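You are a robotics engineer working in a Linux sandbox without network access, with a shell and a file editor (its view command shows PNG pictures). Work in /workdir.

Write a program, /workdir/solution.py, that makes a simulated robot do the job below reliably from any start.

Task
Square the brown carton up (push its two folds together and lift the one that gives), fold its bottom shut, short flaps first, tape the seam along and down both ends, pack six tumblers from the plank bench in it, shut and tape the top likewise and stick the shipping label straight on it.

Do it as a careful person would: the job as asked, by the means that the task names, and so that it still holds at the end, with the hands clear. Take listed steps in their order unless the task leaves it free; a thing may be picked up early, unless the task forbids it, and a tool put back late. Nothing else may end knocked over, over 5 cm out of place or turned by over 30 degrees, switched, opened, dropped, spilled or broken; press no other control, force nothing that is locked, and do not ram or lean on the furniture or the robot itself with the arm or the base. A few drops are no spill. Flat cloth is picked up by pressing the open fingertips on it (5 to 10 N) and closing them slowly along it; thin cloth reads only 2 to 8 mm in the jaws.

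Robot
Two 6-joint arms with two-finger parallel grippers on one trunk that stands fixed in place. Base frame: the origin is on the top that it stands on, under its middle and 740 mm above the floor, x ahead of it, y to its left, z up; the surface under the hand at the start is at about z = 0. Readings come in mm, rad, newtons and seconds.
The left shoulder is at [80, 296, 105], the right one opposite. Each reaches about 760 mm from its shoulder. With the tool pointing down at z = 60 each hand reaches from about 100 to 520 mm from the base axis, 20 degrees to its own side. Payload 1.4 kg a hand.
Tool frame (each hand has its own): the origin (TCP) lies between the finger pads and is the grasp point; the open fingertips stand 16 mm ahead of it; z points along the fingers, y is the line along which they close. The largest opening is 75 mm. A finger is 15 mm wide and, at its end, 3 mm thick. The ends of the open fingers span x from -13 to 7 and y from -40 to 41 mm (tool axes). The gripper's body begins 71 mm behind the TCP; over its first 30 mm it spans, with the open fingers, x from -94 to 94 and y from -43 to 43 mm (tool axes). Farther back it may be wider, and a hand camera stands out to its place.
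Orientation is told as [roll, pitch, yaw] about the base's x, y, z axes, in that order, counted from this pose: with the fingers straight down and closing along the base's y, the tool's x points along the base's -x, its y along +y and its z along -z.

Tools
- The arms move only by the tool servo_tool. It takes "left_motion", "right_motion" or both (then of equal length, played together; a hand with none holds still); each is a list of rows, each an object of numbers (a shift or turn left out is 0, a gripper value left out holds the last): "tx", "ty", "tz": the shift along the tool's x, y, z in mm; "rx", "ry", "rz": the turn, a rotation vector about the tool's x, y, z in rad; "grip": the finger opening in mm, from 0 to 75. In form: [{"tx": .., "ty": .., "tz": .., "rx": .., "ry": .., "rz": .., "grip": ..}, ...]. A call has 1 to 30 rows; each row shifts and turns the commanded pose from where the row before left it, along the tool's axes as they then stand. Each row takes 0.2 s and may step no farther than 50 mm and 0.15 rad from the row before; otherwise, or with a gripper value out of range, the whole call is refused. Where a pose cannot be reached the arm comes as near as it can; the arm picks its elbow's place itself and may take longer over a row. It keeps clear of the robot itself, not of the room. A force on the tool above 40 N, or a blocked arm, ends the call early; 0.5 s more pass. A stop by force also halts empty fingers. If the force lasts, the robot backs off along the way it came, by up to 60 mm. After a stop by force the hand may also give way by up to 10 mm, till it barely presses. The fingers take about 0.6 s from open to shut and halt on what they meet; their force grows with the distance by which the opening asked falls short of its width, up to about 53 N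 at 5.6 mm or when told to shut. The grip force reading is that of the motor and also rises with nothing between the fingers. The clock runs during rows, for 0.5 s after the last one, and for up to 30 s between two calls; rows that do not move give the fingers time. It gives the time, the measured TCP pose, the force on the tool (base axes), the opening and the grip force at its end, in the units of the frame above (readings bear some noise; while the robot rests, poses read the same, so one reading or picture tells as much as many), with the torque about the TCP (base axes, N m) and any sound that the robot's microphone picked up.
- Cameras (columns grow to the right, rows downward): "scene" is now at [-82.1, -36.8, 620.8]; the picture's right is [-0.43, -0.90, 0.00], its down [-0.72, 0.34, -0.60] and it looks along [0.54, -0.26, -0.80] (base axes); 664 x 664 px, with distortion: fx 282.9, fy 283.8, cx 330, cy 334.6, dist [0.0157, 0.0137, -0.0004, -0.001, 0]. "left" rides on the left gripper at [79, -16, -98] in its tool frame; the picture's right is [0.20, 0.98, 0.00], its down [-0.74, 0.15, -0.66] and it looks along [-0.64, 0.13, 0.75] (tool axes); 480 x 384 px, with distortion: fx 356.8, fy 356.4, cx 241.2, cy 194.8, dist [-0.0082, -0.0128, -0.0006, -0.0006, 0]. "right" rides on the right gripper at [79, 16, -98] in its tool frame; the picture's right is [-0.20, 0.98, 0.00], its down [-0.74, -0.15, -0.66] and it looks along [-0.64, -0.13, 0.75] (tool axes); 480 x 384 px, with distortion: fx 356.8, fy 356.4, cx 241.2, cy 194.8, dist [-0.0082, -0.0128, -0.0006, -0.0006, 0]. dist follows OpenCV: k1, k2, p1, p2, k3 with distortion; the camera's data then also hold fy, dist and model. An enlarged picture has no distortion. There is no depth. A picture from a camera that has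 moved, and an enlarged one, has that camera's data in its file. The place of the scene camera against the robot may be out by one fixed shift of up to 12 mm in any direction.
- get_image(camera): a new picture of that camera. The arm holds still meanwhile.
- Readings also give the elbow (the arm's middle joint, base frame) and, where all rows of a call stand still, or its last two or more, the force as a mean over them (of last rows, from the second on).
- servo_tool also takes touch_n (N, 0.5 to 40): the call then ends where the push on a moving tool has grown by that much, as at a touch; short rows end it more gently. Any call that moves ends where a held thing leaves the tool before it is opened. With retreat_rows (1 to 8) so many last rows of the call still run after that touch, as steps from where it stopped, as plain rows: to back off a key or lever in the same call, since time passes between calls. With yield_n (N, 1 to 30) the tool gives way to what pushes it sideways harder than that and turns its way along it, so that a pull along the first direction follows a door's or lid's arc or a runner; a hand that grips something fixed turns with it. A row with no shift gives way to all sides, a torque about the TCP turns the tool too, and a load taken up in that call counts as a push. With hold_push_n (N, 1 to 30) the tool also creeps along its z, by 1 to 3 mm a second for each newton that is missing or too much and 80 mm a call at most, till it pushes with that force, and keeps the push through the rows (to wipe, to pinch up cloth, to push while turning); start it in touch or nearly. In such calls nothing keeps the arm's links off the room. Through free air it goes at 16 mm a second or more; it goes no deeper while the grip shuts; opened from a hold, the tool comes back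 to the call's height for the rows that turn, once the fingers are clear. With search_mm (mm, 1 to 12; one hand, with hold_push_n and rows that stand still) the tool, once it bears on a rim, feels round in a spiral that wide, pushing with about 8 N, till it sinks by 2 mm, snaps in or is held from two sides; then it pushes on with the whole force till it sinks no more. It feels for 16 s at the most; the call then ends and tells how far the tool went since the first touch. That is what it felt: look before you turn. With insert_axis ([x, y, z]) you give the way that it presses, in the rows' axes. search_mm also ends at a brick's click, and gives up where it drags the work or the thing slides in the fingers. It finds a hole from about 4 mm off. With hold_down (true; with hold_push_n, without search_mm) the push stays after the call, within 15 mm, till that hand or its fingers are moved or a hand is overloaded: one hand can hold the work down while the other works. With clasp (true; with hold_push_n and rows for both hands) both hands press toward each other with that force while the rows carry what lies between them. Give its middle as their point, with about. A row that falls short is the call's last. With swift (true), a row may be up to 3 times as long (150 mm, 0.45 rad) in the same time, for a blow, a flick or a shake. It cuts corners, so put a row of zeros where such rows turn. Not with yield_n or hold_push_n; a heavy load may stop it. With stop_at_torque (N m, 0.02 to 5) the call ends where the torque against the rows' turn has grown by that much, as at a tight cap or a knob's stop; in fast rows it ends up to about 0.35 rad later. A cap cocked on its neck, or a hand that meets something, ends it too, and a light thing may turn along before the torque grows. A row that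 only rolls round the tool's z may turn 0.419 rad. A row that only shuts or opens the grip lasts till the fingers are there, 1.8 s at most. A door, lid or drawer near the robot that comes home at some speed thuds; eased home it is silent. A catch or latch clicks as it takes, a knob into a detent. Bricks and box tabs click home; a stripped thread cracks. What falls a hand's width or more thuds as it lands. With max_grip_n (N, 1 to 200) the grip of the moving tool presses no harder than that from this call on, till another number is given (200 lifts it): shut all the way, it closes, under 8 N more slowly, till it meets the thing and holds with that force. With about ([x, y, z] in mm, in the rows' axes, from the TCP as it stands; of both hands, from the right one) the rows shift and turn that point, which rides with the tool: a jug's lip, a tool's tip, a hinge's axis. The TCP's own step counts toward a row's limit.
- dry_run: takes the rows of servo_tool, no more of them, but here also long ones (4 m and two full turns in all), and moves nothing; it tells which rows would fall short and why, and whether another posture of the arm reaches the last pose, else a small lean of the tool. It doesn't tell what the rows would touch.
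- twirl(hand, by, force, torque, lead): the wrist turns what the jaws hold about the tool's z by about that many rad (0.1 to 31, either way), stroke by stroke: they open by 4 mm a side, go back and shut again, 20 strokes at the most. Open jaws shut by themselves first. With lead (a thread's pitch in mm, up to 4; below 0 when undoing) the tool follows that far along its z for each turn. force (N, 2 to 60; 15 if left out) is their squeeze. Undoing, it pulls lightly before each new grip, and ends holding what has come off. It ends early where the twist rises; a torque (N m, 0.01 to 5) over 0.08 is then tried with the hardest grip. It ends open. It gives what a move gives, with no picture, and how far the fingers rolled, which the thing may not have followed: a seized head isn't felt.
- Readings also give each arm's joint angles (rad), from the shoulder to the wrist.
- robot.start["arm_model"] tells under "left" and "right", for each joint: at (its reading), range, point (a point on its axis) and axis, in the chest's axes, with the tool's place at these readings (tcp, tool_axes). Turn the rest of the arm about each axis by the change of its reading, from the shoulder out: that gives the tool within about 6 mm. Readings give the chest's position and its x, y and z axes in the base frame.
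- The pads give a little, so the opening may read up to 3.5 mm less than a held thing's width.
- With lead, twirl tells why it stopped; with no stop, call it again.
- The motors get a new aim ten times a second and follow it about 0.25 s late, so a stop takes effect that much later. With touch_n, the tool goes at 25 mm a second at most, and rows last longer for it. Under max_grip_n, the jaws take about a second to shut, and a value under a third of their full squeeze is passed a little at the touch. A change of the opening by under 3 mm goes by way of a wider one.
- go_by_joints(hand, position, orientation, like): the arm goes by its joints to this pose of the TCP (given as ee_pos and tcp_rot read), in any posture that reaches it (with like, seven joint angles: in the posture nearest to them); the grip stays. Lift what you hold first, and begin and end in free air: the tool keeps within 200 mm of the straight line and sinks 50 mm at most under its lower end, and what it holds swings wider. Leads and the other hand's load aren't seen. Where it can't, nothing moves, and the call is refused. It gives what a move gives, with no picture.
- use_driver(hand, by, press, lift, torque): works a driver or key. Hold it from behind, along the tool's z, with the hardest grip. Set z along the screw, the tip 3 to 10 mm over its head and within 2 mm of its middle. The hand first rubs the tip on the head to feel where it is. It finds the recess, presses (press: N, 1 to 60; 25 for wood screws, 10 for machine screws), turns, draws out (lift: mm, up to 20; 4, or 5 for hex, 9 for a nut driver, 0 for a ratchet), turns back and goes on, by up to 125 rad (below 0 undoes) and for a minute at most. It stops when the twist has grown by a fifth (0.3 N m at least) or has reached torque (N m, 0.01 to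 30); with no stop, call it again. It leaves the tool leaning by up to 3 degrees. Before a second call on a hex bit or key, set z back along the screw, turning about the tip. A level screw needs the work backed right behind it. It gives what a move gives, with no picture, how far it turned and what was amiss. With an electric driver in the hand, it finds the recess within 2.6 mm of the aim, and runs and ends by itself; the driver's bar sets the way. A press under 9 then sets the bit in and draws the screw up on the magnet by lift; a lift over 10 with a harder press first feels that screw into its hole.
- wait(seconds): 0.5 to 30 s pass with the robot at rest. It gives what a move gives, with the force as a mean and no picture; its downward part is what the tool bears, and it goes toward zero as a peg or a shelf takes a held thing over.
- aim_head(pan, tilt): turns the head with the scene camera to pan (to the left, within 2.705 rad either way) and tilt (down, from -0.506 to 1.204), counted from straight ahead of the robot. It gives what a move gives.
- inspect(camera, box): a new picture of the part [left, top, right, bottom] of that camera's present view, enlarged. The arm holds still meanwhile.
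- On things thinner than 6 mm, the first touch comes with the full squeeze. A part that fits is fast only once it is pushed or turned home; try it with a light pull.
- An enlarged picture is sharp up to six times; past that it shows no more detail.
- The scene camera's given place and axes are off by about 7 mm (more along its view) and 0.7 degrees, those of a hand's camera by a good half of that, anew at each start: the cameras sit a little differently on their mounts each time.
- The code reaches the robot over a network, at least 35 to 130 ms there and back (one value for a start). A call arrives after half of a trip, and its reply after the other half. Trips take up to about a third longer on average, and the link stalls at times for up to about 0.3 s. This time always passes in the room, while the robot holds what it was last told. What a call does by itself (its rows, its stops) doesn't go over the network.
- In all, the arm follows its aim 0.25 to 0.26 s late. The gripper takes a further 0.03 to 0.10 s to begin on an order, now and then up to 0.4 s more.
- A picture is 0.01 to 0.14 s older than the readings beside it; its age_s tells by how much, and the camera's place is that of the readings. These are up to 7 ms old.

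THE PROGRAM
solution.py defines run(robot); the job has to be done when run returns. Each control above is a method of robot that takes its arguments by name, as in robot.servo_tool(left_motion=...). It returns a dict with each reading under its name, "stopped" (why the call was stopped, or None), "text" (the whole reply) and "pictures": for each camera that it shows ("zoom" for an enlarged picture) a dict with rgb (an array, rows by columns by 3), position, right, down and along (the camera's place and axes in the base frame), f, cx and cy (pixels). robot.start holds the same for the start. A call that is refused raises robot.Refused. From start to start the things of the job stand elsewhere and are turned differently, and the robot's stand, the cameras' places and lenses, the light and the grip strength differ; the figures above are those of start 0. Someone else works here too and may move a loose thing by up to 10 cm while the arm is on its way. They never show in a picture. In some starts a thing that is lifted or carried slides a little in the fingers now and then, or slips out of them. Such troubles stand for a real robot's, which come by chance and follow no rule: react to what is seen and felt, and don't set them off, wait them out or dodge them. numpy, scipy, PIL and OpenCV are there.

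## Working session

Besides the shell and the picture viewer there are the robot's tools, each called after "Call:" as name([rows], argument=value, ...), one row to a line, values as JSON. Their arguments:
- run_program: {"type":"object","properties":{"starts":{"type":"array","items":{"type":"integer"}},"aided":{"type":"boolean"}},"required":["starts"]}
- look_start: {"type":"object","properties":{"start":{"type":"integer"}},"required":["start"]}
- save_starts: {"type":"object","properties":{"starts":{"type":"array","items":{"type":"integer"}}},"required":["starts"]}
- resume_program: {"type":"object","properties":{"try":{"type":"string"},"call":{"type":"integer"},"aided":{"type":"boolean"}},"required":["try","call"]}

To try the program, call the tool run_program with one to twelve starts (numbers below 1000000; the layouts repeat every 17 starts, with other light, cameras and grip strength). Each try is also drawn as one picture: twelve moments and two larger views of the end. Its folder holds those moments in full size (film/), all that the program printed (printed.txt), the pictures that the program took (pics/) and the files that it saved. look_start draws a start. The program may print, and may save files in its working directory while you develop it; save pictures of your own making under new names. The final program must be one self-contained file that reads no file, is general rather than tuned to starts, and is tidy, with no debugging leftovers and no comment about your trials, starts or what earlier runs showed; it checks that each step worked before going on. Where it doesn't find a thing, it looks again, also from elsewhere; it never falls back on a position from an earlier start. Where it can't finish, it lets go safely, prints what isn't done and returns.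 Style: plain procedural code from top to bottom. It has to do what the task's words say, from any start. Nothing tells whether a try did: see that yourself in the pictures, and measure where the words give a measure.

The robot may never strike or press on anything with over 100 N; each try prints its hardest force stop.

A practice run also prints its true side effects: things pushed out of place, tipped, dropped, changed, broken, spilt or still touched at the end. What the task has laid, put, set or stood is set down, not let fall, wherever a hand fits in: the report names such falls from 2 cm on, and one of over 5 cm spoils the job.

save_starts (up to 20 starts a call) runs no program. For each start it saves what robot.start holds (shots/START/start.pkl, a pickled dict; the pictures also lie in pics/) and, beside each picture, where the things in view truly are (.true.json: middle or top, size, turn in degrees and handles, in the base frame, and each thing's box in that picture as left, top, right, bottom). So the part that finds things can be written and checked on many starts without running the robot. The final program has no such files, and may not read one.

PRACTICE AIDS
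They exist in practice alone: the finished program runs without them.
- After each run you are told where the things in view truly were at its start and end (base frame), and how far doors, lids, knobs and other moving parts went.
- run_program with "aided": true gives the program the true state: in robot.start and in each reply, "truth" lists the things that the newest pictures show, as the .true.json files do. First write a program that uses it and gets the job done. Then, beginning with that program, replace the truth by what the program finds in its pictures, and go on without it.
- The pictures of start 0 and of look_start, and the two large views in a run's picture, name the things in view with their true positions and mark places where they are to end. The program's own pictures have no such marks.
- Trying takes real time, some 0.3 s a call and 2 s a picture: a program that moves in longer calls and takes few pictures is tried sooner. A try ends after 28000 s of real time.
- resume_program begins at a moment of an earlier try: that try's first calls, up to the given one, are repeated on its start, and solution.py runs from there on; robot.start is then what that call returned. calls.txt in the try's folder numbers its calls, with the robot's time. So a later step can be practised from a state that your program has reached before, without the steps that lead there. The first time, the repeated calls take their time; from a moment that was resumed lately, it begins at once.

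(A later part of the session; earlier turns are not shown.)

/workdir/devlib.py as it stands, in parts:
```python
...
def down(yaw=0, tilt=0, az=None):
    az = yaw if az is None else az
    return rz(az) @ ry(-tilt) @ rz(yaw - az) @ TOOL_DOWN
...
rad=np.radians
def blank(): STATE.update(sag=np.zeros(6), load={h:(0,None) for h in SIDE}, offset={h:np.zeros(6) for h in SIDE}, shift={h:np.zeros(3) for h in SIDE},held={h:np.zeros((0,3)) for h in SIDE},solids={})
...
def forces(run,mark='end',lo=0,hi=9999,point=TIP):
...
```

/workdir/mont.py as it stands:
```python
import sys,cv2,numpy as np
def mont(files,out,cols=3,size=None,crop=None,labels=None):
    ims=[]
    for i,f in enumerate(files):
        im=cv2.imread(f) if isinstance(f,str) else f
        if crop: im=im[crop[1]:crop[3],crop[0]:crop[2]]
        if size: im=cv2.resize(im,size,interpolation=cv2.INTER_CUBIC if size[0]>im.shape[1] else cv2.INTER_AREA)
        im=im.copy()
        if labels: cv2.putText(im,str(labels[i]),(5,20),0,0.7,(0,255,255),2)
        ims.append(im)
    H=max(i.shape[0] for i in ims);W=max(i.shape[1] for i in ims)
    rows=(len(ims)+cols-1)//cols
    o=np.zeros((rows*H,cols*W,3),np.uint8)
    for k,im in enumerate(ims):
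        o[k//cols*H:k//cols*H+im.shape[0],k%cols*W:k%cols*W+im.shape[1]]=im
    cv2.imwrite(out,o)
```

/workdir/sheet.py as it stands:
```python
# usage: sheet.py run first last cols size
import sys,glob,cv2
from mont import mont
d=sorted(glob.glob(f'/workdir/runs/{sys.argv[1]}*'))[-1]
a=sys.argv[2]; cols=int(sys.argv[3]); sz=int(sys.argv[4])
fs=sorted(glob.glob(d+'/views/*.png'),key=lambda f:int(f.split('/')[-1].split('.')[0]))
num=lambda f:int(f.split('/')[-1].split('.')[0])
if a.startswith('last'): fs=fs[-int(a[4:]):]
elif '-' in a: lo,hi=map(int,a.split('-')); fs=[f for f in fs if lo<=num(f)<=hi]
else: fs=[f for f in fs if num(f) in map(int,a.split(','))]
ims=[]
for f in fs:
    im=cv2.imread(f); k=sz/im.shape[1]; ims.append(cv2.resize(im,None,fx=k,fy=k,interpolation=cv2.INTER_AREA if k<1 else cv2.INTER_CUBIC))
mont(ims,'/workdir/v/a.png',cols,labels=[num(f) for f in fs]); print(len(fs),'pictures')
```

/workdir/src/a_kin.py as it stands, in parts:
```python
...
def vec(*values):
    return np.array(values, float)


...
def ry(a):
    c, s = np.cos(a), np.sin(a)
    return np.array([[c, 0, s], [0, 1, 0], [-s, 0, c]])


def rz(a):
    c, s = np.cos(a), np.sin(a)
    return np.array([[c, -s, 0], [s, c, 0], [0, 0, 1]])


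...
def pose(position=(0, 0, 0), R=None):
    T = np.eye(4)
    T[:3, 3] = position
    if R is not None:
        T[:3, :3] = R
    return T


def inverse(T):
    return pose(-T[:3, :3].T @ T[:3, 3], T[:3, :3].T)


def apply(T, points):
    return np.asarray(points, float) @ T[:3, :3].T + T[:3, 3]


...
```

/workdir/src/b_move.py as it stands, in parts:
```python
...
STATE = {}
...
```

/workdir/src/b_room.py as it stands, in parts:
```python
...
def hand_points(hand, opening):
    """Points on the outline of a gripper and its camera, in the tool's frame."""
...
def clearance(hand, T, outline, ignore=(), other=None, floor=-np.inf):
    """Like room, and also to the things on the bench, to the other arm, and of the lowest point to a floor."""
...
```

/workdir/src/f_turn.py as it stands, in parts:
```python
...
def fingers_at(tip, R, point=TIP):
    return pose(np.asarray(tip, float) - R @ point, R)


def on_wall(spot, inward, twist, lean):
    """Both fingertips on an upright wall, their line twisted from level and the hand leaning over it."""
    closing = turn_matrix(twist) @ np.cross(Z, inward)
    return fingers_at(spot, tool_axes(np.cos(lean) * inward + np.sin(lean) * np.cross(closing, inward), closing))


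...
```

Call:
resume_program(try="043_start2", call=414, aided=true)

```text
start 2: the program ran to its end; ended at 849 s after 44 calls; force stops 0; side effects: none; picture: runs/044_start2/film.png
truly, at the start (base frame, mm): tumbler middle [269.0, 6.0, 29.0], turned -106.0 degrees; brown carton inside top [144.0, -153.0, 74.0], turned -86.0 degrees; tumbler middle [337.0, 95.0, 29.0], turned -98.0 degrees; tumbler middle [184.0, 84.0, 29.0], turned -82.0 degrees; tumbler middle [309.0, 208.0, 29.0], turned -109.0 degrees; tumbler middle [212.0, 179.0, 29.0], turned -66.0 degrees; tumbler middle [186.0, 9.0, 29.0], turned -96.0 degrees; shipping label middle [384.0, -43.0, 75.0], turned -92.0 degrees; brown carton back top flap middle [275.0, -283.0, 11.0], turned to 0.0 degrees (shut 90.0, open 0.0); carton leaflet middle [591.0, -367.0, 133.0], turned -81.0 degrees; brown carton back wall middle [194.0, -289.0, 11.0], turned to 178.0 degrees (shut 90.0, open 0.0); brown carton front top flap middle [264.0, -143.0, 2.0], turned to 0.0 degrees (shut 90.0, open 0.0); brown carton left top flap middle [258.0, -114.0, 8.0], turned to 0.0 degrees (shut 90.0, open 0.0); label feeder middle [417.0, -45.0, 38.0], turned -92.0 degrees; red tape gun middle [173.0, -487.0, 29.0], turned 15.0 degrees; brown carton left wall middle [181.0, -120.0, 8.0], turned to 2.0 degrees (shut 90.0, open 0.0)
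truly, at the end (base frame, mm): brown carton middle [182.0, 33.0, 47.0], turned 13.0 degrees; tumbler middle [403.0, 362.0, 29.0], turned -66.0 degrees; tumbler middle [279.0, -51.0, 39.0], turned -76.0 degrees; shipping label middle [384.0, -43.0, 75.0], turned -92.0 degrees; brown carton back top flap middle [207.0, -78.0, 118.0], turned to 52.3 degrees (shut 90.0, open 0.0); brown carton front top flap middle [187.0, 8.0, 116.0], turned to 51.3 degrees (shut 90.0, open 0.0)
truly, parts that move: brown carton back top flap turns from 90 (shut) to 0 (open) degrees: 0 at the start, 0 to 90.3 on the way, 52.3 at the end; brown carton back wall turns from 90 (shut) to 0 (open) degrees: 178 at the start, 90.2 to 178 on the way, 90.2 at the end; brown carton front top flap turns from 90 (shut) to 0 (open) degrees: 0 at the start, 0 to 90.3 on the way, 51.3 at the end; brown carton left top flap turns from 90 (shut) to 0 (open) degrees: 0 at the start, 0 to 111 on the way, 86.9 at the end; brown carton left wall turns from 90 (shut) to 0 (open) degrees: 2 at the start, 2 to 89.8 on the way, 89.8 at the end; brown carton right top flap turns from 90 (shut) to 0 (open) degrees: -0.2 at the start, -0.2 to 114 on the way, 87 at the end; brown carton right wall turns from 90 (shut) to 0 (open) degrees: 89.8 at the start, 89.8 to 89.8 on the way, 89.8 at the end; brown carton left bottom flap turns from 90 (shut) to 0 (open) degrees: 89.6 at the start, 89.6 to 89.6 on the way, 89.6 at the end
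      short [-3.  2. -1.]      short [-2.  1.  1.]      short [ 3. -2.  5.]      short [ 1. -3.  3.]   C=([182,31,47.0],12,88) Ft=1.4 I=([198,-40,10.0],12,None) K=90.2 Kt=1.3 L=89.8 Lb=89.6 Lt=108.9 Rt=88.6
      short [-9. -2. -2.]      short [-0.  2. -0.]      short [2. 2. 1.]      short [1. 2. 1.]   C=([182,30,49.0],12,90) Fb=88.0 Ft=1.4 I=([198,-41,10.0],12,None) K=90.2 Kt=1.3 L=89.8 Lt=98.0 Rt=97.0
MARK holding call 427 clock 803.4 real 89
long flap right 10.406219280717142
   tight way right -16 [13, 26]
      short [-2. -0. -2.]   C=([182,31,47.0],12,88) Fb=88.0 Ft=1.4 I=([198,-40,10.0],12,None) K=90.2 Kt=12.7 Lt=97.1 R=89.8 Rt=96.2
      short [-3.  1. -4.]      short [-3. -1. -3.]   C=([182,32,47.0],13,88) Fb=88.0 Ft=1.4 I=([198,-40,10.0],13,None) K=90.2 Kt=35.8 Lt=97.0 R=89.8 Rt=96.1
   C=([182,32,47.0],13,88) Ft=1.3 I=([198,-40,10.0],13,None) K=90.2 Kb=89.1 Kt=35.8 Lt=84.9 R=89.8 Rt=85.2
      short [ -4.  -3. -17.]      short [-2. -1.  1.]      short [-3.  1.  0.]      short [-3.  1.  0.]   C=([182,30,52.0],13,92) Ft=1.2 I=([198,-39,10.0],13,None) K=90.2 Kb=89.0 Kt=90.3 Lt=90.0 R=89.8 Rt=90.0
long flap left 25
      short [ 1. -4.  6.]      short [ 1. -2.  6.]   C=([182,30,52.0],13,92) Ft=22.9 I=([198,-39,10.0],13,None) K=90.2 Kb=89.0 Kt=90.3 Lt=90.0 R=89.8 Rt=90.0
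      short [ 2. -8.  6.]      short [ 1. -4.  9.]   C=([182,30,52.0],13,92) Ft=49.2 I=([198,-39,10.0],13,None) K=90.2 Kb=89.0 Kt=90.3 Lt=90.0 R=89.8 Rt=90.0
      short [ 3.  2. -0.]      short [7. 3. 0.]      short [-2.  0.  0.]   C=([182,30,51.0],13,91) Fb=88.2 Ft=90.3 I=([198,-39,10.0],13,None) K=90.2 Kb=88.9 Kt=90.3 Lt=90.0 Rt=90.0
   C=([182,33,47.0],13,88) Fb=88.3 Ft=51.3 I=([198,-38,10.0],13,None) K=90.2 Kt=52.3 L=89.8 Lt=86.9 Rt=87.0
   tight way left 18 [-1, 59]
   tight way right 11 [0, 59]
   C=([182,33,47.0],13,88) Ft=51.3 I=([198,-38,10.0],13,None) Kt=52.3
MARK end call 458 clock 849.4 real 171
```

```bash
cd /workdir; ./o; python3 -c "
from devlib import *
forces('044',lo=424,hi=440)"
```

```text
/workdir/runs/044_start2
 ~[-3.  2. -1.] ~[-2.  1.  1.] ~[ 3. -2.  5.] ~[ 1. -3.  3.]   Ft=1.4 I=([198,-40,10.0],12) Kt=1.3 Lt=108.9 Rt=88.6
 ~[-9. -2. -2.] ~[-0.  2. -0.] ~[2. 2. 1.] ~[1. 2. 1.]   Ft=1.4 I=([198,-41,10.0],12) Kt=1.3 Lt=98.0 Rt=97.0
MARK holding call 427 clock 803.4 real 89
long flap right 10.406219280717142
   tight way right -16 [13, 26]
 ~[-2. -0. -2.]   Ft=1.4 I=([198,-40,10.0],12) Kt=12.7 Lt=97.1 Rt=96.2
 ~[-3.  1. -4.] ~[-3. -1. -3.]   Ft=1.4 I=([198,-40,10.0],13) Kt=35.8 Lt=97.0 Rt=96.1
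   Ft=1.3 I=([198,-40,10.0],13) Kt=35.8 Lt=84.9 Rt=85.2
 ~[ -4.  -3. -17.] ~[-2. -1.  1.] ~[-3.  1.  0.] ~[-3.  1.  0.]   Ft=1.2 I=([198,-39,10.0],13) Kt=90.3 Lt=90.0 Rt=90.0
long flap left 25
 ~[ 1. -4.  6.] ~[ 1. -2.  6.]   Ft=22.9 I=([198,-39,10.0],13) Kt=90.3 Lt=90.0 Rt=90.0
 ~[ 2. -8.  6.] ~[ 1. -4.  9.]   Ft=49.2 I=([198,-39,10.0],13) Kt=90.3 Lt=90.0 Rt=90.0
 ~[ 3.  2. -0.] ~[7. 3. 0.] ~[-2.  0.  0.]   Ft=90.3 I=([198,-39,10.0],13) Kt=90.3 Lt=90.0 Rt=90.0
   Ft=51.3 I=([198,-38,10.0],13) Kt=52.3 Lt=86.9 Rt=87.0
   tight way left 18 [-1, 59]
   tight way right 11 [0, 59]
   Ft=51.3 I=([198,-38,10.0],13) Kt=52.3
MARK end call 458 clock 849.4 real 171
424 l tip [191. -10.  86.] F [-1.  -0.1 -0.3] | r tip [ 79. -53. 135.] F [-1.3 -3.9  3.4]
425 l tip [191. -10.  86.] F [-1.   0.6  0.7] | r tip [ 79. -53. 135.] F [-1.3 -3.9  3.4]
426 l tip [192. -13.  87.] F [-0.4 -1.   1.3] | r tip [ 79. -53. 135.] F [-1.3 -4.   3.4]
428 l tip [192. -13.  88.] F [-0.3 -1.   1.1] | r tip [ 224. -134.  187.] F [-1.3 -1.5  0.5]
429 l tip [192. -13.  88.] F [-0.3 -1.   1.1] | r tip [ 221. -120.  158.] F [-1.  -1.5 -0.2]
430 l tip [192. -13.  88.] F [-0.2 -1.   1.1] | r tip [212. -93. 153.] F [-0.4  6.9 -3. ]
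432 l tip [192. -13.  88.] F [-0.2 -1.   1.1] | r tip [209. -74. 145.] F [ 0.1  9.3 -5.2]
433 l tip [192. -13.  88.] F [-0.2 -1.   1.1] | r tip [209. -72. 144.] F [-0.7  6.6 -5.5]
435 l tip [189.  -2. 208.] F [0.3 0.7 2.2] | r tip [209. -72. 144.] F [-0.7  6.4 -5.5]
437 l tip [190.  -1. 208.] F [0.4 0.5 2. ] | r tip [209. -66. 132.] F [ 0.4  6.7 -8.2]
438 l tip [190.  -1. 208.] F [0.4 0.5 2. ] | r tip [208. -67. 114.] F [-0.2  3.  -7.3]
439 l tip [190.  -1. 208.] F [0.4 0.5 2. ] | r tip [209. -70.  95.] F [-0.3  1.6 -9.4]
440 l tip [189.  -1. 208.] F [0.4 0.5 2. ] | r tip [208. -70.  95.] F [ -0.4   3.7 -10.2]
```

```bash
cd /workdir; for r in 030 031 032 035 036; do echo "#### $r"; awk '/^def experiment/{p=1} p' runs/${r}_start2/solution.py | cut -c1-260; done; echo; cut -c1-260 runs/035_start2/printed.txt | grep -v '^$' | head -50
```

```text
#### 030
def experiment():
    restore('028_start2','end')
    move(**{h:shifted(aim(h),vec(0,SIDE[h]*40,50)) for h in SIDE}); swing(left=PARKED,right=PARKED)
    turn_by_flap(pose((195,-8,0),rz(rad(-89))),pose((200,-68,0)),234); snap(BOX)
    mark('turned')
    c=vec(200,-68,162); inw={h:-SIDE[h]*Y for h in SIDE}
    def P(h,th,F=4,lift=0):
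        T,f=flap_pose(c-72*inw[h],inw[h],th,50,57,F,lift); return pushing(h,fingers_at(apply(T,TIP),rz(0.45*SIDE[h])@T[:3,:3]),f)
    print([round(room(h,P(h,t,0),hand_points(h,30))) for h in SIDE for t in (0,45,90)])
    goto({h:0 for h in SIDE},**{h:shifted(P(h,0,0,20),50*Z) for h in SIDE})
    def go(*a):
        move(step=10,**{h:[P(h,*p) for p in a] for h in SIDE}); snap(BOX)
    arc=lambda a,b,F:[(t,F) for t in np.linspace(a,b,int(abs(b-a)/15)+2)]
    go((0,0,15),(0,0,5),(15,1.5),(30,3),*arc(45,90,4),(90,7)); show('left'); show('right')
    go(*arc(75,15,0),(0,0,15))
    mark('creased')
    goto(**{h:shifted(P(h,0,0,20),50*Z) for h in SIDE}); swing(left=PARKED,right=PARKED)
    take_gun()
    d=-X; H=164; c=vec(200,-68,0)
    K=lambda s,z,e,F=(0,0,0): gun_push(gun_on(c+s*d+z*Z,d,Z,e),F)
    q=true_joints('right',K(-150,H+10,90)); q1=q.copy(); q1[0]=-0.7
    swing(right=q1); swing(right=q); gshow(); snap(BOX)
    mark('ready')
#### 031
def experiment():
    restore('030_start2','ready')
    d=-X; H=164; c=vec(208,-69,0)
    K=lambda s,z,e,F=(0,0,0): gun_push(gun_on(c+s*d+z*Z,d,Z,e),F)
    PL=lambda y,z,F=0,lean=0.1: pushing('left',palm(c+vec(-25,y,H+4+z),-Y,lean),(0,0,-F),(7,0,16+min(y,0)))
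    goto({'left':50},left=PL(-35,70)); move(left=[PL(-35,30,2),PL(-35,0,5),PL(-35,0,11)],step=10); show('left')
    TOP=((100,10,164),(330,-150,164),(100,-150,100),(330,10,200))
    snap(TOP); mark('held')
    def go(*ks,step=8):
        move(right=[K(*k) for k in ks],step=step,turn=0.06); gshow(); snap(TOP)
    go((-135,H-50,88),(-116,H-50,88),(-116,H-50,88,4*d))
    go((-116,H-10,88,4*d))
    go((-116,H,88,4*d),(-112,H+8,88,3*d-3*Z),(-104,H+12,88,-5*Z),(-85,H+12,88,-5*Z))
    go((-50,H+12,88,-5*Z))
    mark('started')
#### 032
def experiment():
    restore('031_start2','started')
    d=-X; H=164; c=vec(208,-69,0)
    K=lambda s,z,e,F=(0,0,0): gun_push(gun_on(c+s*d+z*Z,d,Z,e),F)
    PL=lambda y,z,F=0,lean=0.1,x=-25: pushing('left',palm(c+vec(x,y,H+4+z),-Y,lean),(0,0,-F),(7,0,16+min(y,0)))
    TOP=((100,10,164),(330,-150,164),(100,-150,100),(330,10,200))
    def go(*ks,step=8):
        move(right=[K(*k) for k in ks],step=step,turn=0.06); gshow(); snap(TOP)
    go((-85,H+14,88),(-70,H+12,88,-3*Z))
    go((-45,H+12,88,-4*Z))
    mark('anchored')
    move(left=[PL(-35,0,2),PL(-35,20),PL(55,25,0,0.5,0)],step=12); snap(TOP)
    move(left=PL(55,0,8,0.5,0),step=12); show('left')
    go((0,H+12,65,-4*Z),(40,H+12,50,-4*Z))
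    go((95,H+12,35,-4*Z))
    mark('near')
    go((104,H+12,30,-3*Z),(113,H+8,30,-2*Z-2*d),(116,H,30,-4*d),(116,H-50,30,-4*d))
    mark('down')
    go((116,H-50,45,-3*d))
    go((116,H-50,60,-3*d))
#### 035
def experiment():
    restore('032_start2','near')
    d=-X; H=164; c=vec(208,-69,0)
    K=lambda s,z,e,F=(0,0,0): gun_push(gun_on(c+s*d+z*Z,d,Z,e),F)
    PL=lambda y,z,F=0,lean=0.1,x=-25: pushing('left',palm(c+vec(x,y,H+4+z),-Y,lean),(0,0,-F),(7,0,16+min(y,0)))
    def go(*ks,step=8):
        move(right=[K(*k) for k in ks],step=step,turn=0.06); gshow()
    move(left=PL(55,0,13,0.5,0),step=12); show('left')
    go((104,H+12,30,-4*Z))
    go((112,H+12,30,-2*Z),(126,H+8,30),(126,H-20,30))
    go((116,H-20,30,-3*d))
    go((116,H-20,30,-6*d-1*Z)); snap(BOX)
    go((116,H-55,30,-6*d-1*Z)); snap(BOX)
    mark('down')
    go((116,H-55,20,-6*d-1*Z))
    go((116,H-20,20,-6*d))
    go((116,H-55,20,-6*d-1*Z)); snap(BOX)
    for e in (40,52):
        go((116,H-55,e,-4*d))
    go((135,H-55,50),(145,H+30,55))
    go((0,H+70,90),(-130,H+50,90),step=20); snap(BOX)
#### 036
def experiment():
    restore('035_start2','end')
    move(left=shifted(where('left'),vec(0,30,90))); swing(left=PARKED)
    q=true_joints('right',aim('right')); q[0]=-0.7; swing(right=q)
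    G=pose((87,-527,29),rz(rad(15))); T=G@STATE['grip']
    goto(right=shifted(T,110*Z)); move(right=shifted(T,10*Z),step=15); move(right=shifted(T,-3*Z),step=5); show('right')
    STATE['load']['right']=(0,None); move(right=T,step=5); show('right')
    set_grip('right',65); move(right=shifted(T,90*Z)); swing(right=PARKED)
    snap(BOX); mark('taped')
    c0=vec(214,-78); c1=vec(200,-3)
    carry(c0,rad(92),c1,rad(90),74,116,opening=30,lean=0.6); snap(BOX)
    outline=np.array([(s*104,0,z) for s in (1,-1) for z in (-116,48)],float)
    roll_over(c1,c1,Y,74,outline,np.pi/2); snap(BOX)
    mark('half')
    roll_over(c1,c1,Y,74,outline@ry(np.pi/2).T,np.pi/2); snap(BOX)
    swing(left=PARKED,right=PARKED); snap(BOX)

 left p [203.9  -1.7 174.8] p-cmd [ 16.7 -44.6  68.2] rot [-16.3  -6.9  -2.1] F [-0.2 -0.1 13.8] gap 50.1 0.0
 roller [108.2 -67.7 177.7] elev 30.2 lean 0.4 F [0.5 0.3 1.5] gap 21.9 []
 roller [ 81.3 -66.1 143.3] elev 30.5 lean 0.2 F [-3.6 -1.4 -0.3] gap 21.9 []
 roller [ 92.3 -68.4 145.1] elev 30.5 lean -0.1 F [-5.2 -2.4 -1.4] gap 21.9 ['heard: rip']
 roller [ 94.8 -70.  144.6] elev 29.8 lean 0.2 F [-7.7 -0.4 -2.8] gap 21.9 []
   C=([207,-4,116.0],-179,90) Fb=87.9 Ft=2.3 I=([209,-76,156.0],-179,None) Kb=90.1 L=89.8 Lb=89.8 R=89.8 Rb=89.8
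 roller [ 97.7 -69.3 111.1] elev 29.4 lean 0.2 F [-6.6 -1.9 -2.8] gap 21.9 ['heard: rip']
   C=([211,-6,116.0],-178,90) Fb=87.9 Ft=1.3 I=([213,-77,156.0],-178,None) Kb=90.1 L=89.8 Lb=89.8 R=89.8 Rb=89.8
MARK down call 206 clock 383.5 real 16
 roller [ 95.7 -68.  105.4] elev 20.6 lean 0.2 F [-2.3  0.3 -4.8] gap 21.9 []
 roller [ 97.6 -67.9 143. ] elev 19.6 lean -0.0 F [-4.  -0.2 -6.2] gap 21.9 []
 roller [ 95.9 -67.4 110.2] elev 19.8 lean -0.2 F [-5.4  1.2 -1.5] gap 21.9 []
   C=([211,-6,116.0],-178,90) Fb=87.9 Ft=1.3 I=([213,-77,156.0],-178,None) Kb=90.1 L=89.8 Lb=89.7 R=89.8 Rb=89.7
 roller [ 98.9 -70.  108.7] elev 38.7 lean 0.5 F [-4.5  0.1 -6.1] gap 21.9 []
 roller [ 98.9 -68.  109.4] elev 50.3 lean 0.6 F [-3.7 -2.5 -9.9] gap 21.9 ['heard: snap']
 roller [ 61.9 -66.5 192.1] elev 55.4 lean -0.0 F [ 1.  -0.4 -5.8] gap 21.9 []
 roller [337.9 -69.2 214.6] elev 88.9 lean 0.8 F [ -5.5   0.9 -11.6] gap 21.9 []
   C=([211,-6,116.0],-178,90) Fb=87.9 Ft=1.1 I=([214,-78,156.0],-178,None) Kb=90.0 L=89.8 Lb=89.7 R=89.8 Rb=89.7
MARK end call 215 clock 402.0 real 57
```

```bash
cd /workdir; ls v | head -50; for r in 021 022 023 024 025 026; do echo $r $(ls runs/${r}_start2/views 2>/dev/null | grep png | tr '\n' ' '); done; grep -l "gun" runs/0{1,2}*/solution.py | head; cat mont.py
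```

```text
a.png
b.png
u.pkl
021 103.png 106.png 109.png 110.png 111.png
022 112.png 113.png 117.png 118.png 120.png 121.png 123.png 124.png 126.png 127.png 129.png 130.png 132.png 133.png
023 121.png 123.png 125.png 127.png 128.png
024 127.png 133.png 139.png 145.png 152.png
025 124.png
026 134.png 136.png 138.png 140.png 141.png
runs/019_start2/solution.py
runs/021_start2/solution.py
runs/022_start2/solution.py
runs/023_start2/solution.py
runs/024_start2/solution.py
runs/025_start2/solution.py
runs/026_start2/solution.py
runs/027_start2/solution.py
runs/028_start2/solution.py
runs/029_start2/solution.py
import sys,cv2,numpy as np
def mont(files,out,cols=3,size=None,crop=None,labels=None):
    ims=[]
    for i,f in enumerate(files):
        im=cv2.imread(f) if isinstance(f,str) else f
        if crop: im=im[crop[1]:crop[3],crop[0]:crop[2]]
        if size: im=cv2.resize(im,size,interpolation=cv2.INTER_CUBIC if size[0]>im.shape[1] else cv2.INTER_AREA)
        im=im.copy()
        if labels: cv2.putText(im,str(labels[i]),(5,20),0,0.7,(0,255,255),2)
        ims.append(im)
    H=max(i.shape[0] for i in ims);W=max(i.shape[1] for i in ims)
    rows=(len(ims)+cols-1)//cols
    o=np.zeros((rows*H,cols*W,3),np.uint8)
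    for k,im in enumerate(ims):
        o[k//cols*H:k//cols*H+im.shape[0],k%cols*W:k%cols*W+im.shape[1]]=im
    cv2.imwrite(out,o)
```

View /workdir/runs/036_start2/film.png

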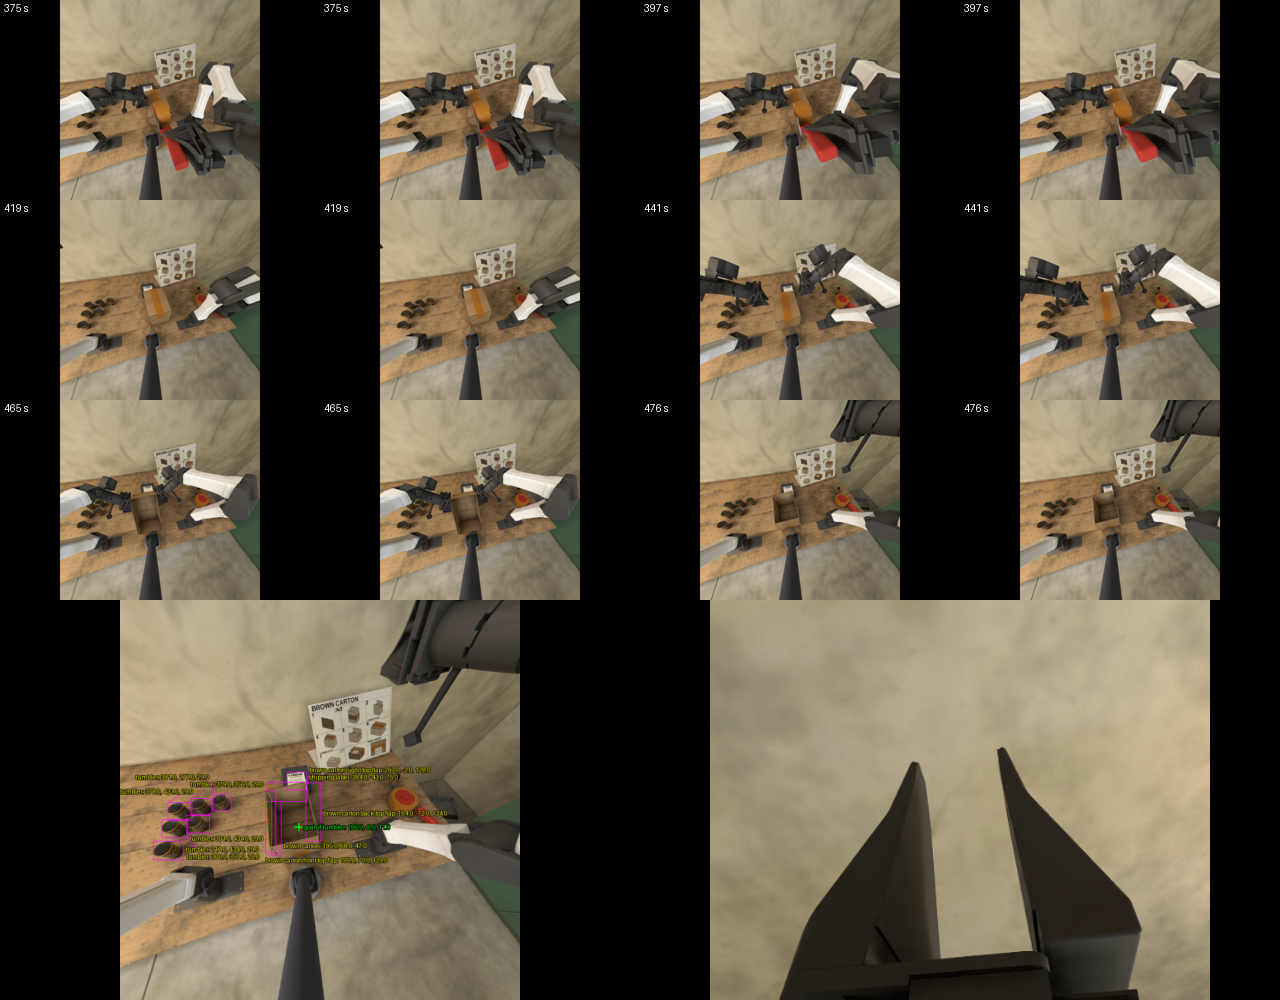

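```bash
cd /workdir; ls runs/019_start2/views runs/001*/views runs/00[0-4]*/ | head -80; python3 sheet.py 019 last8 4 400
```

```text
runs/002_start1/:
pics

runs/003_start9/:
film
film.png
pics
printed.txt
solution.py

runs/004_start9/:
calls.txt
film
film.png
pics
printed.txt
solution.py

runs/019_start2/views:
124.pkl
124.png
126.pkl
126.png
128.pkl
128.png
130.pkl
130.png
132.pkl
132.png
5 picturesls: cannot access 'runs/001*/views': No such file or directory
```

View /workdir/v/a.png

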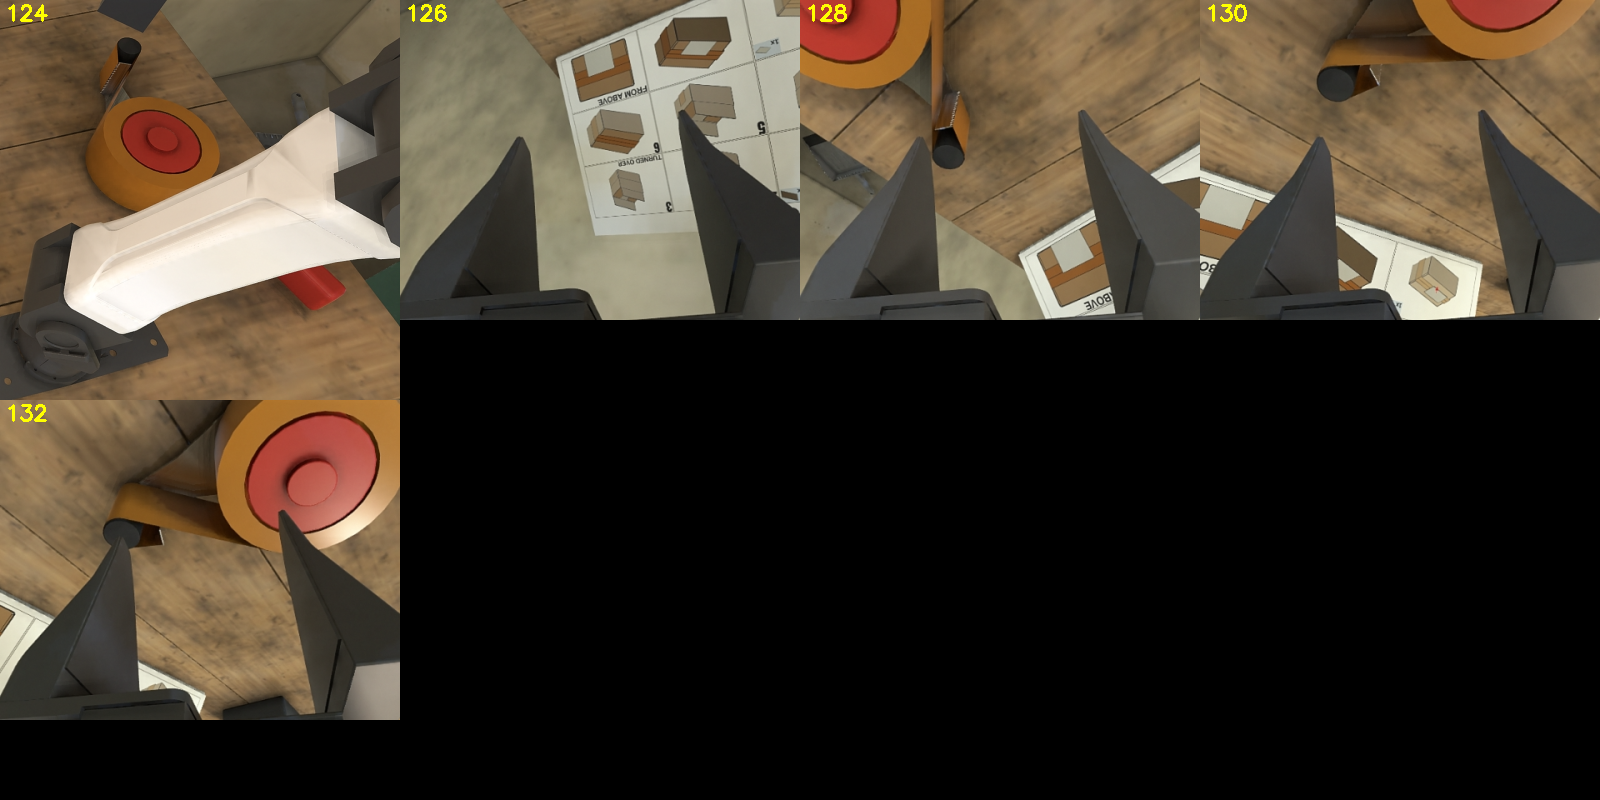

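```bash
cd /workdir; python3 - <<'EOF'
import cv2,numpy as np
im=cv2.imread('runs/019_start2/views/126.png'); a=cv2.rotate(im[0:200,170:480],cv2.ROTATE_180); a=cv2.resize(a,None,fx=3.5,fy=3.5,interpolation=cv2.INTER_CUBIC)
cv2.imwrite('v/b.png',a)
EOF
```

```text
(no output)
```

View /workdir/v/b.png

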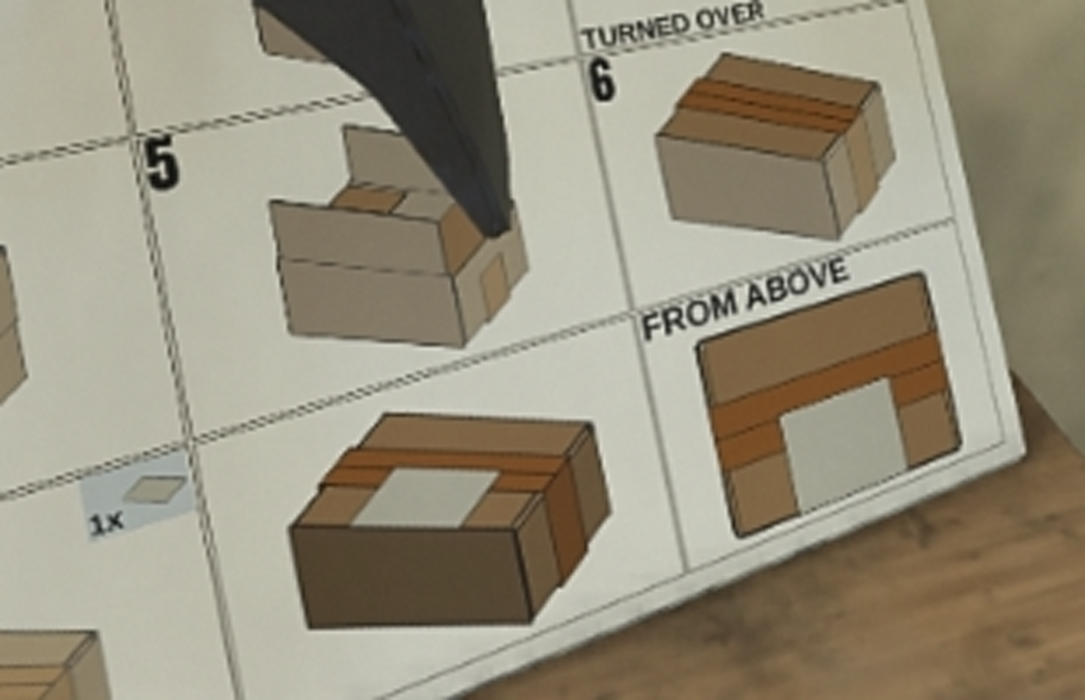

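```bash
cd /workdir; cat > src/i_tape.py <<'EOF'


# ---------------------------------------------------------------- taping

ROLLER, ROLL, ROLL_RADIUS = vec(231, -34, 0), vec(125, 26.5, 0), 54.0
GUN_GRIP = pose((25, 0, -2), np.diag([1.0, -1, -1]) @ ry(0.17))
GUN_OUTLINE = np.array([centre + (radius * np.cos(a), radius * np.sin(a), z) for z in (-26, 26)
                        for centre, radius, count in ((ROLL, ROLL_RADIUS, 10), (ROLLER, 12, 4), (vec(219, -9, 0), 3, 1))
                        for a in np.arange(count) * 2 * np.pi / count] + [(u, 0, z) for u in (-64, 0) for z in (-16, 16)])


def gun_pose(carton, along, z, slope):
    """The gun with its roller that far along the seam toward the robot, its handle raised by slope (degrees)."""
    c, s = np.cos(np.radians(slope)), np.sin(np.radians(slope))
    return carton @ fingers_at((-along, 0, z), np.array([[c, s, 0], [0, 0, -1], [-s, c, 0]]), ROLLER)


def palm_pose(carton, x, y, z, lean, yaw=0.0):
    """The left hand's fingers laid across the seam, with their straight edges down."""
    return carton @ on_wall(vec(x, y, z + 4), rz(yaw) @ -Y, 0 * Z, lean)
EOF
cat > t.py <<'EOF'
from devlib import *
blank(); STATE['held']['right']=apply(inverse(GUN_GRIP),GUN_OUTLINE)
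o=hand_points('right',22); ol=hand_points('left',50)
for H in (97,164):
  print('H',H)
  for x,y,yaw in ((200,-40,10),(180,-40,10),(165,-40,10),(180,-68,0),(160,-68,0),(180,-10,20),(180,-55,5),(165,-25,15)):
    C=pose((x,y,0),rz(rad(yaw)))
    ks=((-135,H+40,88),(-135,H-50,88),(-110,H-50,88),(-110,H+12,88),(-45,H+12,88),(0,H+12,65),(40,H+12,50),(95,H+12,35),(126,H+8,30),(126,H-20,30),(110,H-55,30),(110,H-55,52),(135,H-55,50),(145,H+30,55))
    print((x,y,yaw),[round(clearance('right',gun_pose(C,*k)@GUN_GRIP,o)) for k in ks],'palm',[[round(clearance('left',palm_pose(C,-25,-30,H,l,w),ol)) for l in (0.1,0.2,0.3)] for w in (0,-0.4,0.4)])
EOF
python3 t.py
```

```text
H 97
(200, -40, 10) [40, 40, 41, 41, 46, 85, 33, 37, 29, 29, 25, 25, 32, 32] palm [[5, 19, 35], [5, 19, 35], [5, 19, 27]]
(180, -40, 10) [42, 42, 43, 43, 49, 80, 22, 38, 26, 26, 30, 27, 42, 41] palm [[5, 19, 35], [5, 19, 35], [5, 7, 11]]
(165, -40, 10) [43, 43, 45, 45, 52, 68, 18, 35, 25, 25, 28, 32, 39, 43] palm [[5, 19, 35], [5, 19, 35], [-7, -5, 1]]
(180, -68, 0) [44, 44, 46, 46, 54, 70, 23, 39, 31, 31, 33, 21, 36, 33] palm [[5, 19, 35], [5, 19, 35], [5, 17, 21]]
(160, -68, 0) [46, 46, 48, 48, 58, 68, 18, 36, 29, 29, 31, 30, 42, 44] palm [[5, 19, 35], [5, 19, 35], [-3, -1, 4]]
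(180, -10, 20) [38, 38, 40, 40, 44, 75, 21, 38, 19, 19, 17, 29, 28, 44] palm [[5, 19, 35], [5, 19, 35], [2, 3, 8]]
(180, -55, 5) [43, 43, 45, 45, 52, 74, 23, 39, 30, 30, 33, 25, 42, 38] palm [[5, 19, 35], [5, 19, 35], [5, 11, 15]]
(165, -25, 15) [42, 42, 44, 44, 49, 65, 16, 34, 21, 21, 25, 33, 40, 45] palm [[5, 19, 35], [5, 19, 35], [-9, -7, 0]]
H 164
(200, -40, 10) [40, 40, 41, 41, 46, 88, 33, 37, 29, 29, 33, 25, 35, 32] palm [[55, 65, 76], [68, 79, 89], [46, 43, 42]]
(180, -40, 10) [42, 42, 43, 43, 49, 81, 22, 38, 26, 26, 30, 27, 43, 41] palm [[53, 63, 66], [64, 75, 86], [29, 24, 21]]
(165, -40, 10) [43, 43, 45, 45, 52, 68, 18, 35, 25, 25, 28, 32, 39, 43] palm [[50, 50, 51], [62, 72, 74], [16, 12, 6]]
(180, -68, 0) [44, 44, 46, 46, 54, 85, 23, 39, 31, 31, 33, 21, 36, 33] palm [[62, 72, 74], [69, 73, 79], [39, 39, 37]]
(160, -68, 0) [46, 46, 48, 48, 58, 72, 18, 36, 29, 29, 31, 30, 42, 44] palm [[54, 55, 55], [72, 78, 79], [20, 20, 17]]
(180, -10, 20) [-44, 38, 40, 40, 44, 75, 21, 38, 19, 19, 24, 29, 47, 44] palm [[47, 57, 61], [52, 63, 74], [24, 15, 9]]
(180, -55, 5) [43, 43, 45, 45, 52, 84, 23, 39, 30, 30, 33, 25, 42, 38] palm [[57, 67, 70], [71, 81, 86], [33, 30, 29]]
(165, -25, 15) [42, 42, 44, 44, 49, 65, 16, 34, 21, 21, 25, 33, 40, 45] palm [[47, 47, 48], [55, 66, 72], [14, 7, 1]]
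```

```bash
cd /workdir; for r in 030 031 032; do grep -E "roller|left p|I=" runs/${r}_start2/printed.txt | sed -E 's/ (K|L|R|Lb|Rb|Ft|Kt|Lt|Rt)=[-.0-9]*//g; s/C=\(\[[^)]*\) //' | cut -c1-200 | tail -22; echo; done; python3 sheet.py 035 last4 4 400; cp v/a.png v/b.png; python3 sheet.py 032 last8 4 400; python3 -c "
import cv2,numpy as np
cv2.imwrite('v/a.png',np.vstack([cv2.imread('v/a.png'),cv2.imread('v/b.png')]))"
```

```text
   Fb=0.6 I=([208,-67,156.0],-179,None) Kb=-0.2
   Fb=90.3 I=([208,-70,156.0],-180,None) Kb=90.3
 left p [197.  -38.3 176.9] p-cmd [ 10.5 -30.1  46.5] rot [-11.2  -2.1   0.9] F [ 0.1 -1.5 10.2] gap 0.0 9.1
   Fb=48.3 I=([208,-69,156.0],-180,None) Kb=46.8
 roller [348.  -69.  174.2] elev 89.2 lean 0.3 F [-1.   0.3 -6.3] gap 21.7 []
   Fb=48.3 I=([208,-69,156.0],-180,None) Kb=46.8

 left p [180.4 -88.7 171. ] p-cmd [  9.5 -31.5  85.5] rot [-16.9  -4.7  -0.2] F [-0.7  1.3 10.8] gap 50.3 0.6
   Fb=87.7 I=([208,-75,156.0],-179,None) Kb=90.3
 roller [315.5 -69.9 112.1] elev 89.3 lean 0.6 F [-1.3  2.3 -8.5] gap 21.9 []
   Fb=87.7 I=([208,-75,156.0],-179,None) Kb=90.3
 roller [315.2 -69.5 151.1] elev 89.4 lean 0.5 F [ 0.1  1.3 -7.3] gap 21.9 ['heard: rip']
   Fb=87.7 I=([208,-75,156.0],-179,None) Kb=90.3
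 roller [316.7 -78.5 160.8] elev 85.8 lean 2.6 F [ 3.8 -2.  -1.2] gap 21.9 ['heard: rip']
   Fb=87.7 I=([208,-75,156.0],-179,None) Kb=90.3
 roller [307.9 -76.4 168.4] elev 81.7 lean 1.8 F [ 0.3  1.  -7. ] gap 21.9 []
   Fb=87.7 I=([208,-75,156.0],-179,None) Kb=90.3

 roller [283.5 -69.5 176.8] elev 87.6 lean 0.5 F [ 3.8 -2.4  3.4] gap 21.9 []
   Fb=87.7 I=([208,-75,156.0],-179,None) Kb=90.3
 roller [261.4 -68.2 176.8] elev 87.4 lean 0.2 F [-0.1 -1.7 -1.7] gap 21.9 ['heard: rip']
   Fb=87.7 I=([208,-75,156.0],-179,None) Kb=90.3
   Fb=87.8 I=([208,-75,156.0],-179,None) Kb=90.3
 left p [206.3  -2.3 178.3] p-cmd [  9.8 -26.2  46.4] rot [-9.8 -4.4 -1.6] F [ 0.4  0.9 10.2] gap 50.1 0.0
 roller [172.3 -70.5 177. ] elev 49.7 lean 0.5 F [1.3 0.7 1.9] gap 21.9 ['heard: rip, rip, rip']
   Fb=87.8 I=([208,-75,156.0],-179,None) Kb=90.2
 roller [117.8 -68.8 177.6] elev 34.7 lean 0.3 F [ 2.2  2.  -0.6] gap 21.9 ['heard: rip, rip, rip']
   Fb=87.9 I=([208,-75,156.0],-179,None) Kb=90.2
 roller [152.1 -96.4 174.2] elev 13.2 lean 1.5 F [-1.5 -2.   2.9] gap 21.9 ['heard: rip']
   Fb=87.9 I=([208,-74,156.0],-179,None) Kb=90.2
 roller [172.8 -98.2 171.5] elev 25.8 lean 2.0 F [0.7 1.2 2.8] gap 21.9 []
   Fb=87.9 I=([208,-74,156.0],-179,None) Kb=90.2
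 roller [187.8 -93.5 168.4] elev 42.2 lean 0.0 F [-2.5 -2.7  6.2] gap 22.2 []
   Fb=87.9 I=([208,-74,156.0],-179,None) Kb=90.2

4 pictures
8 pictures
```

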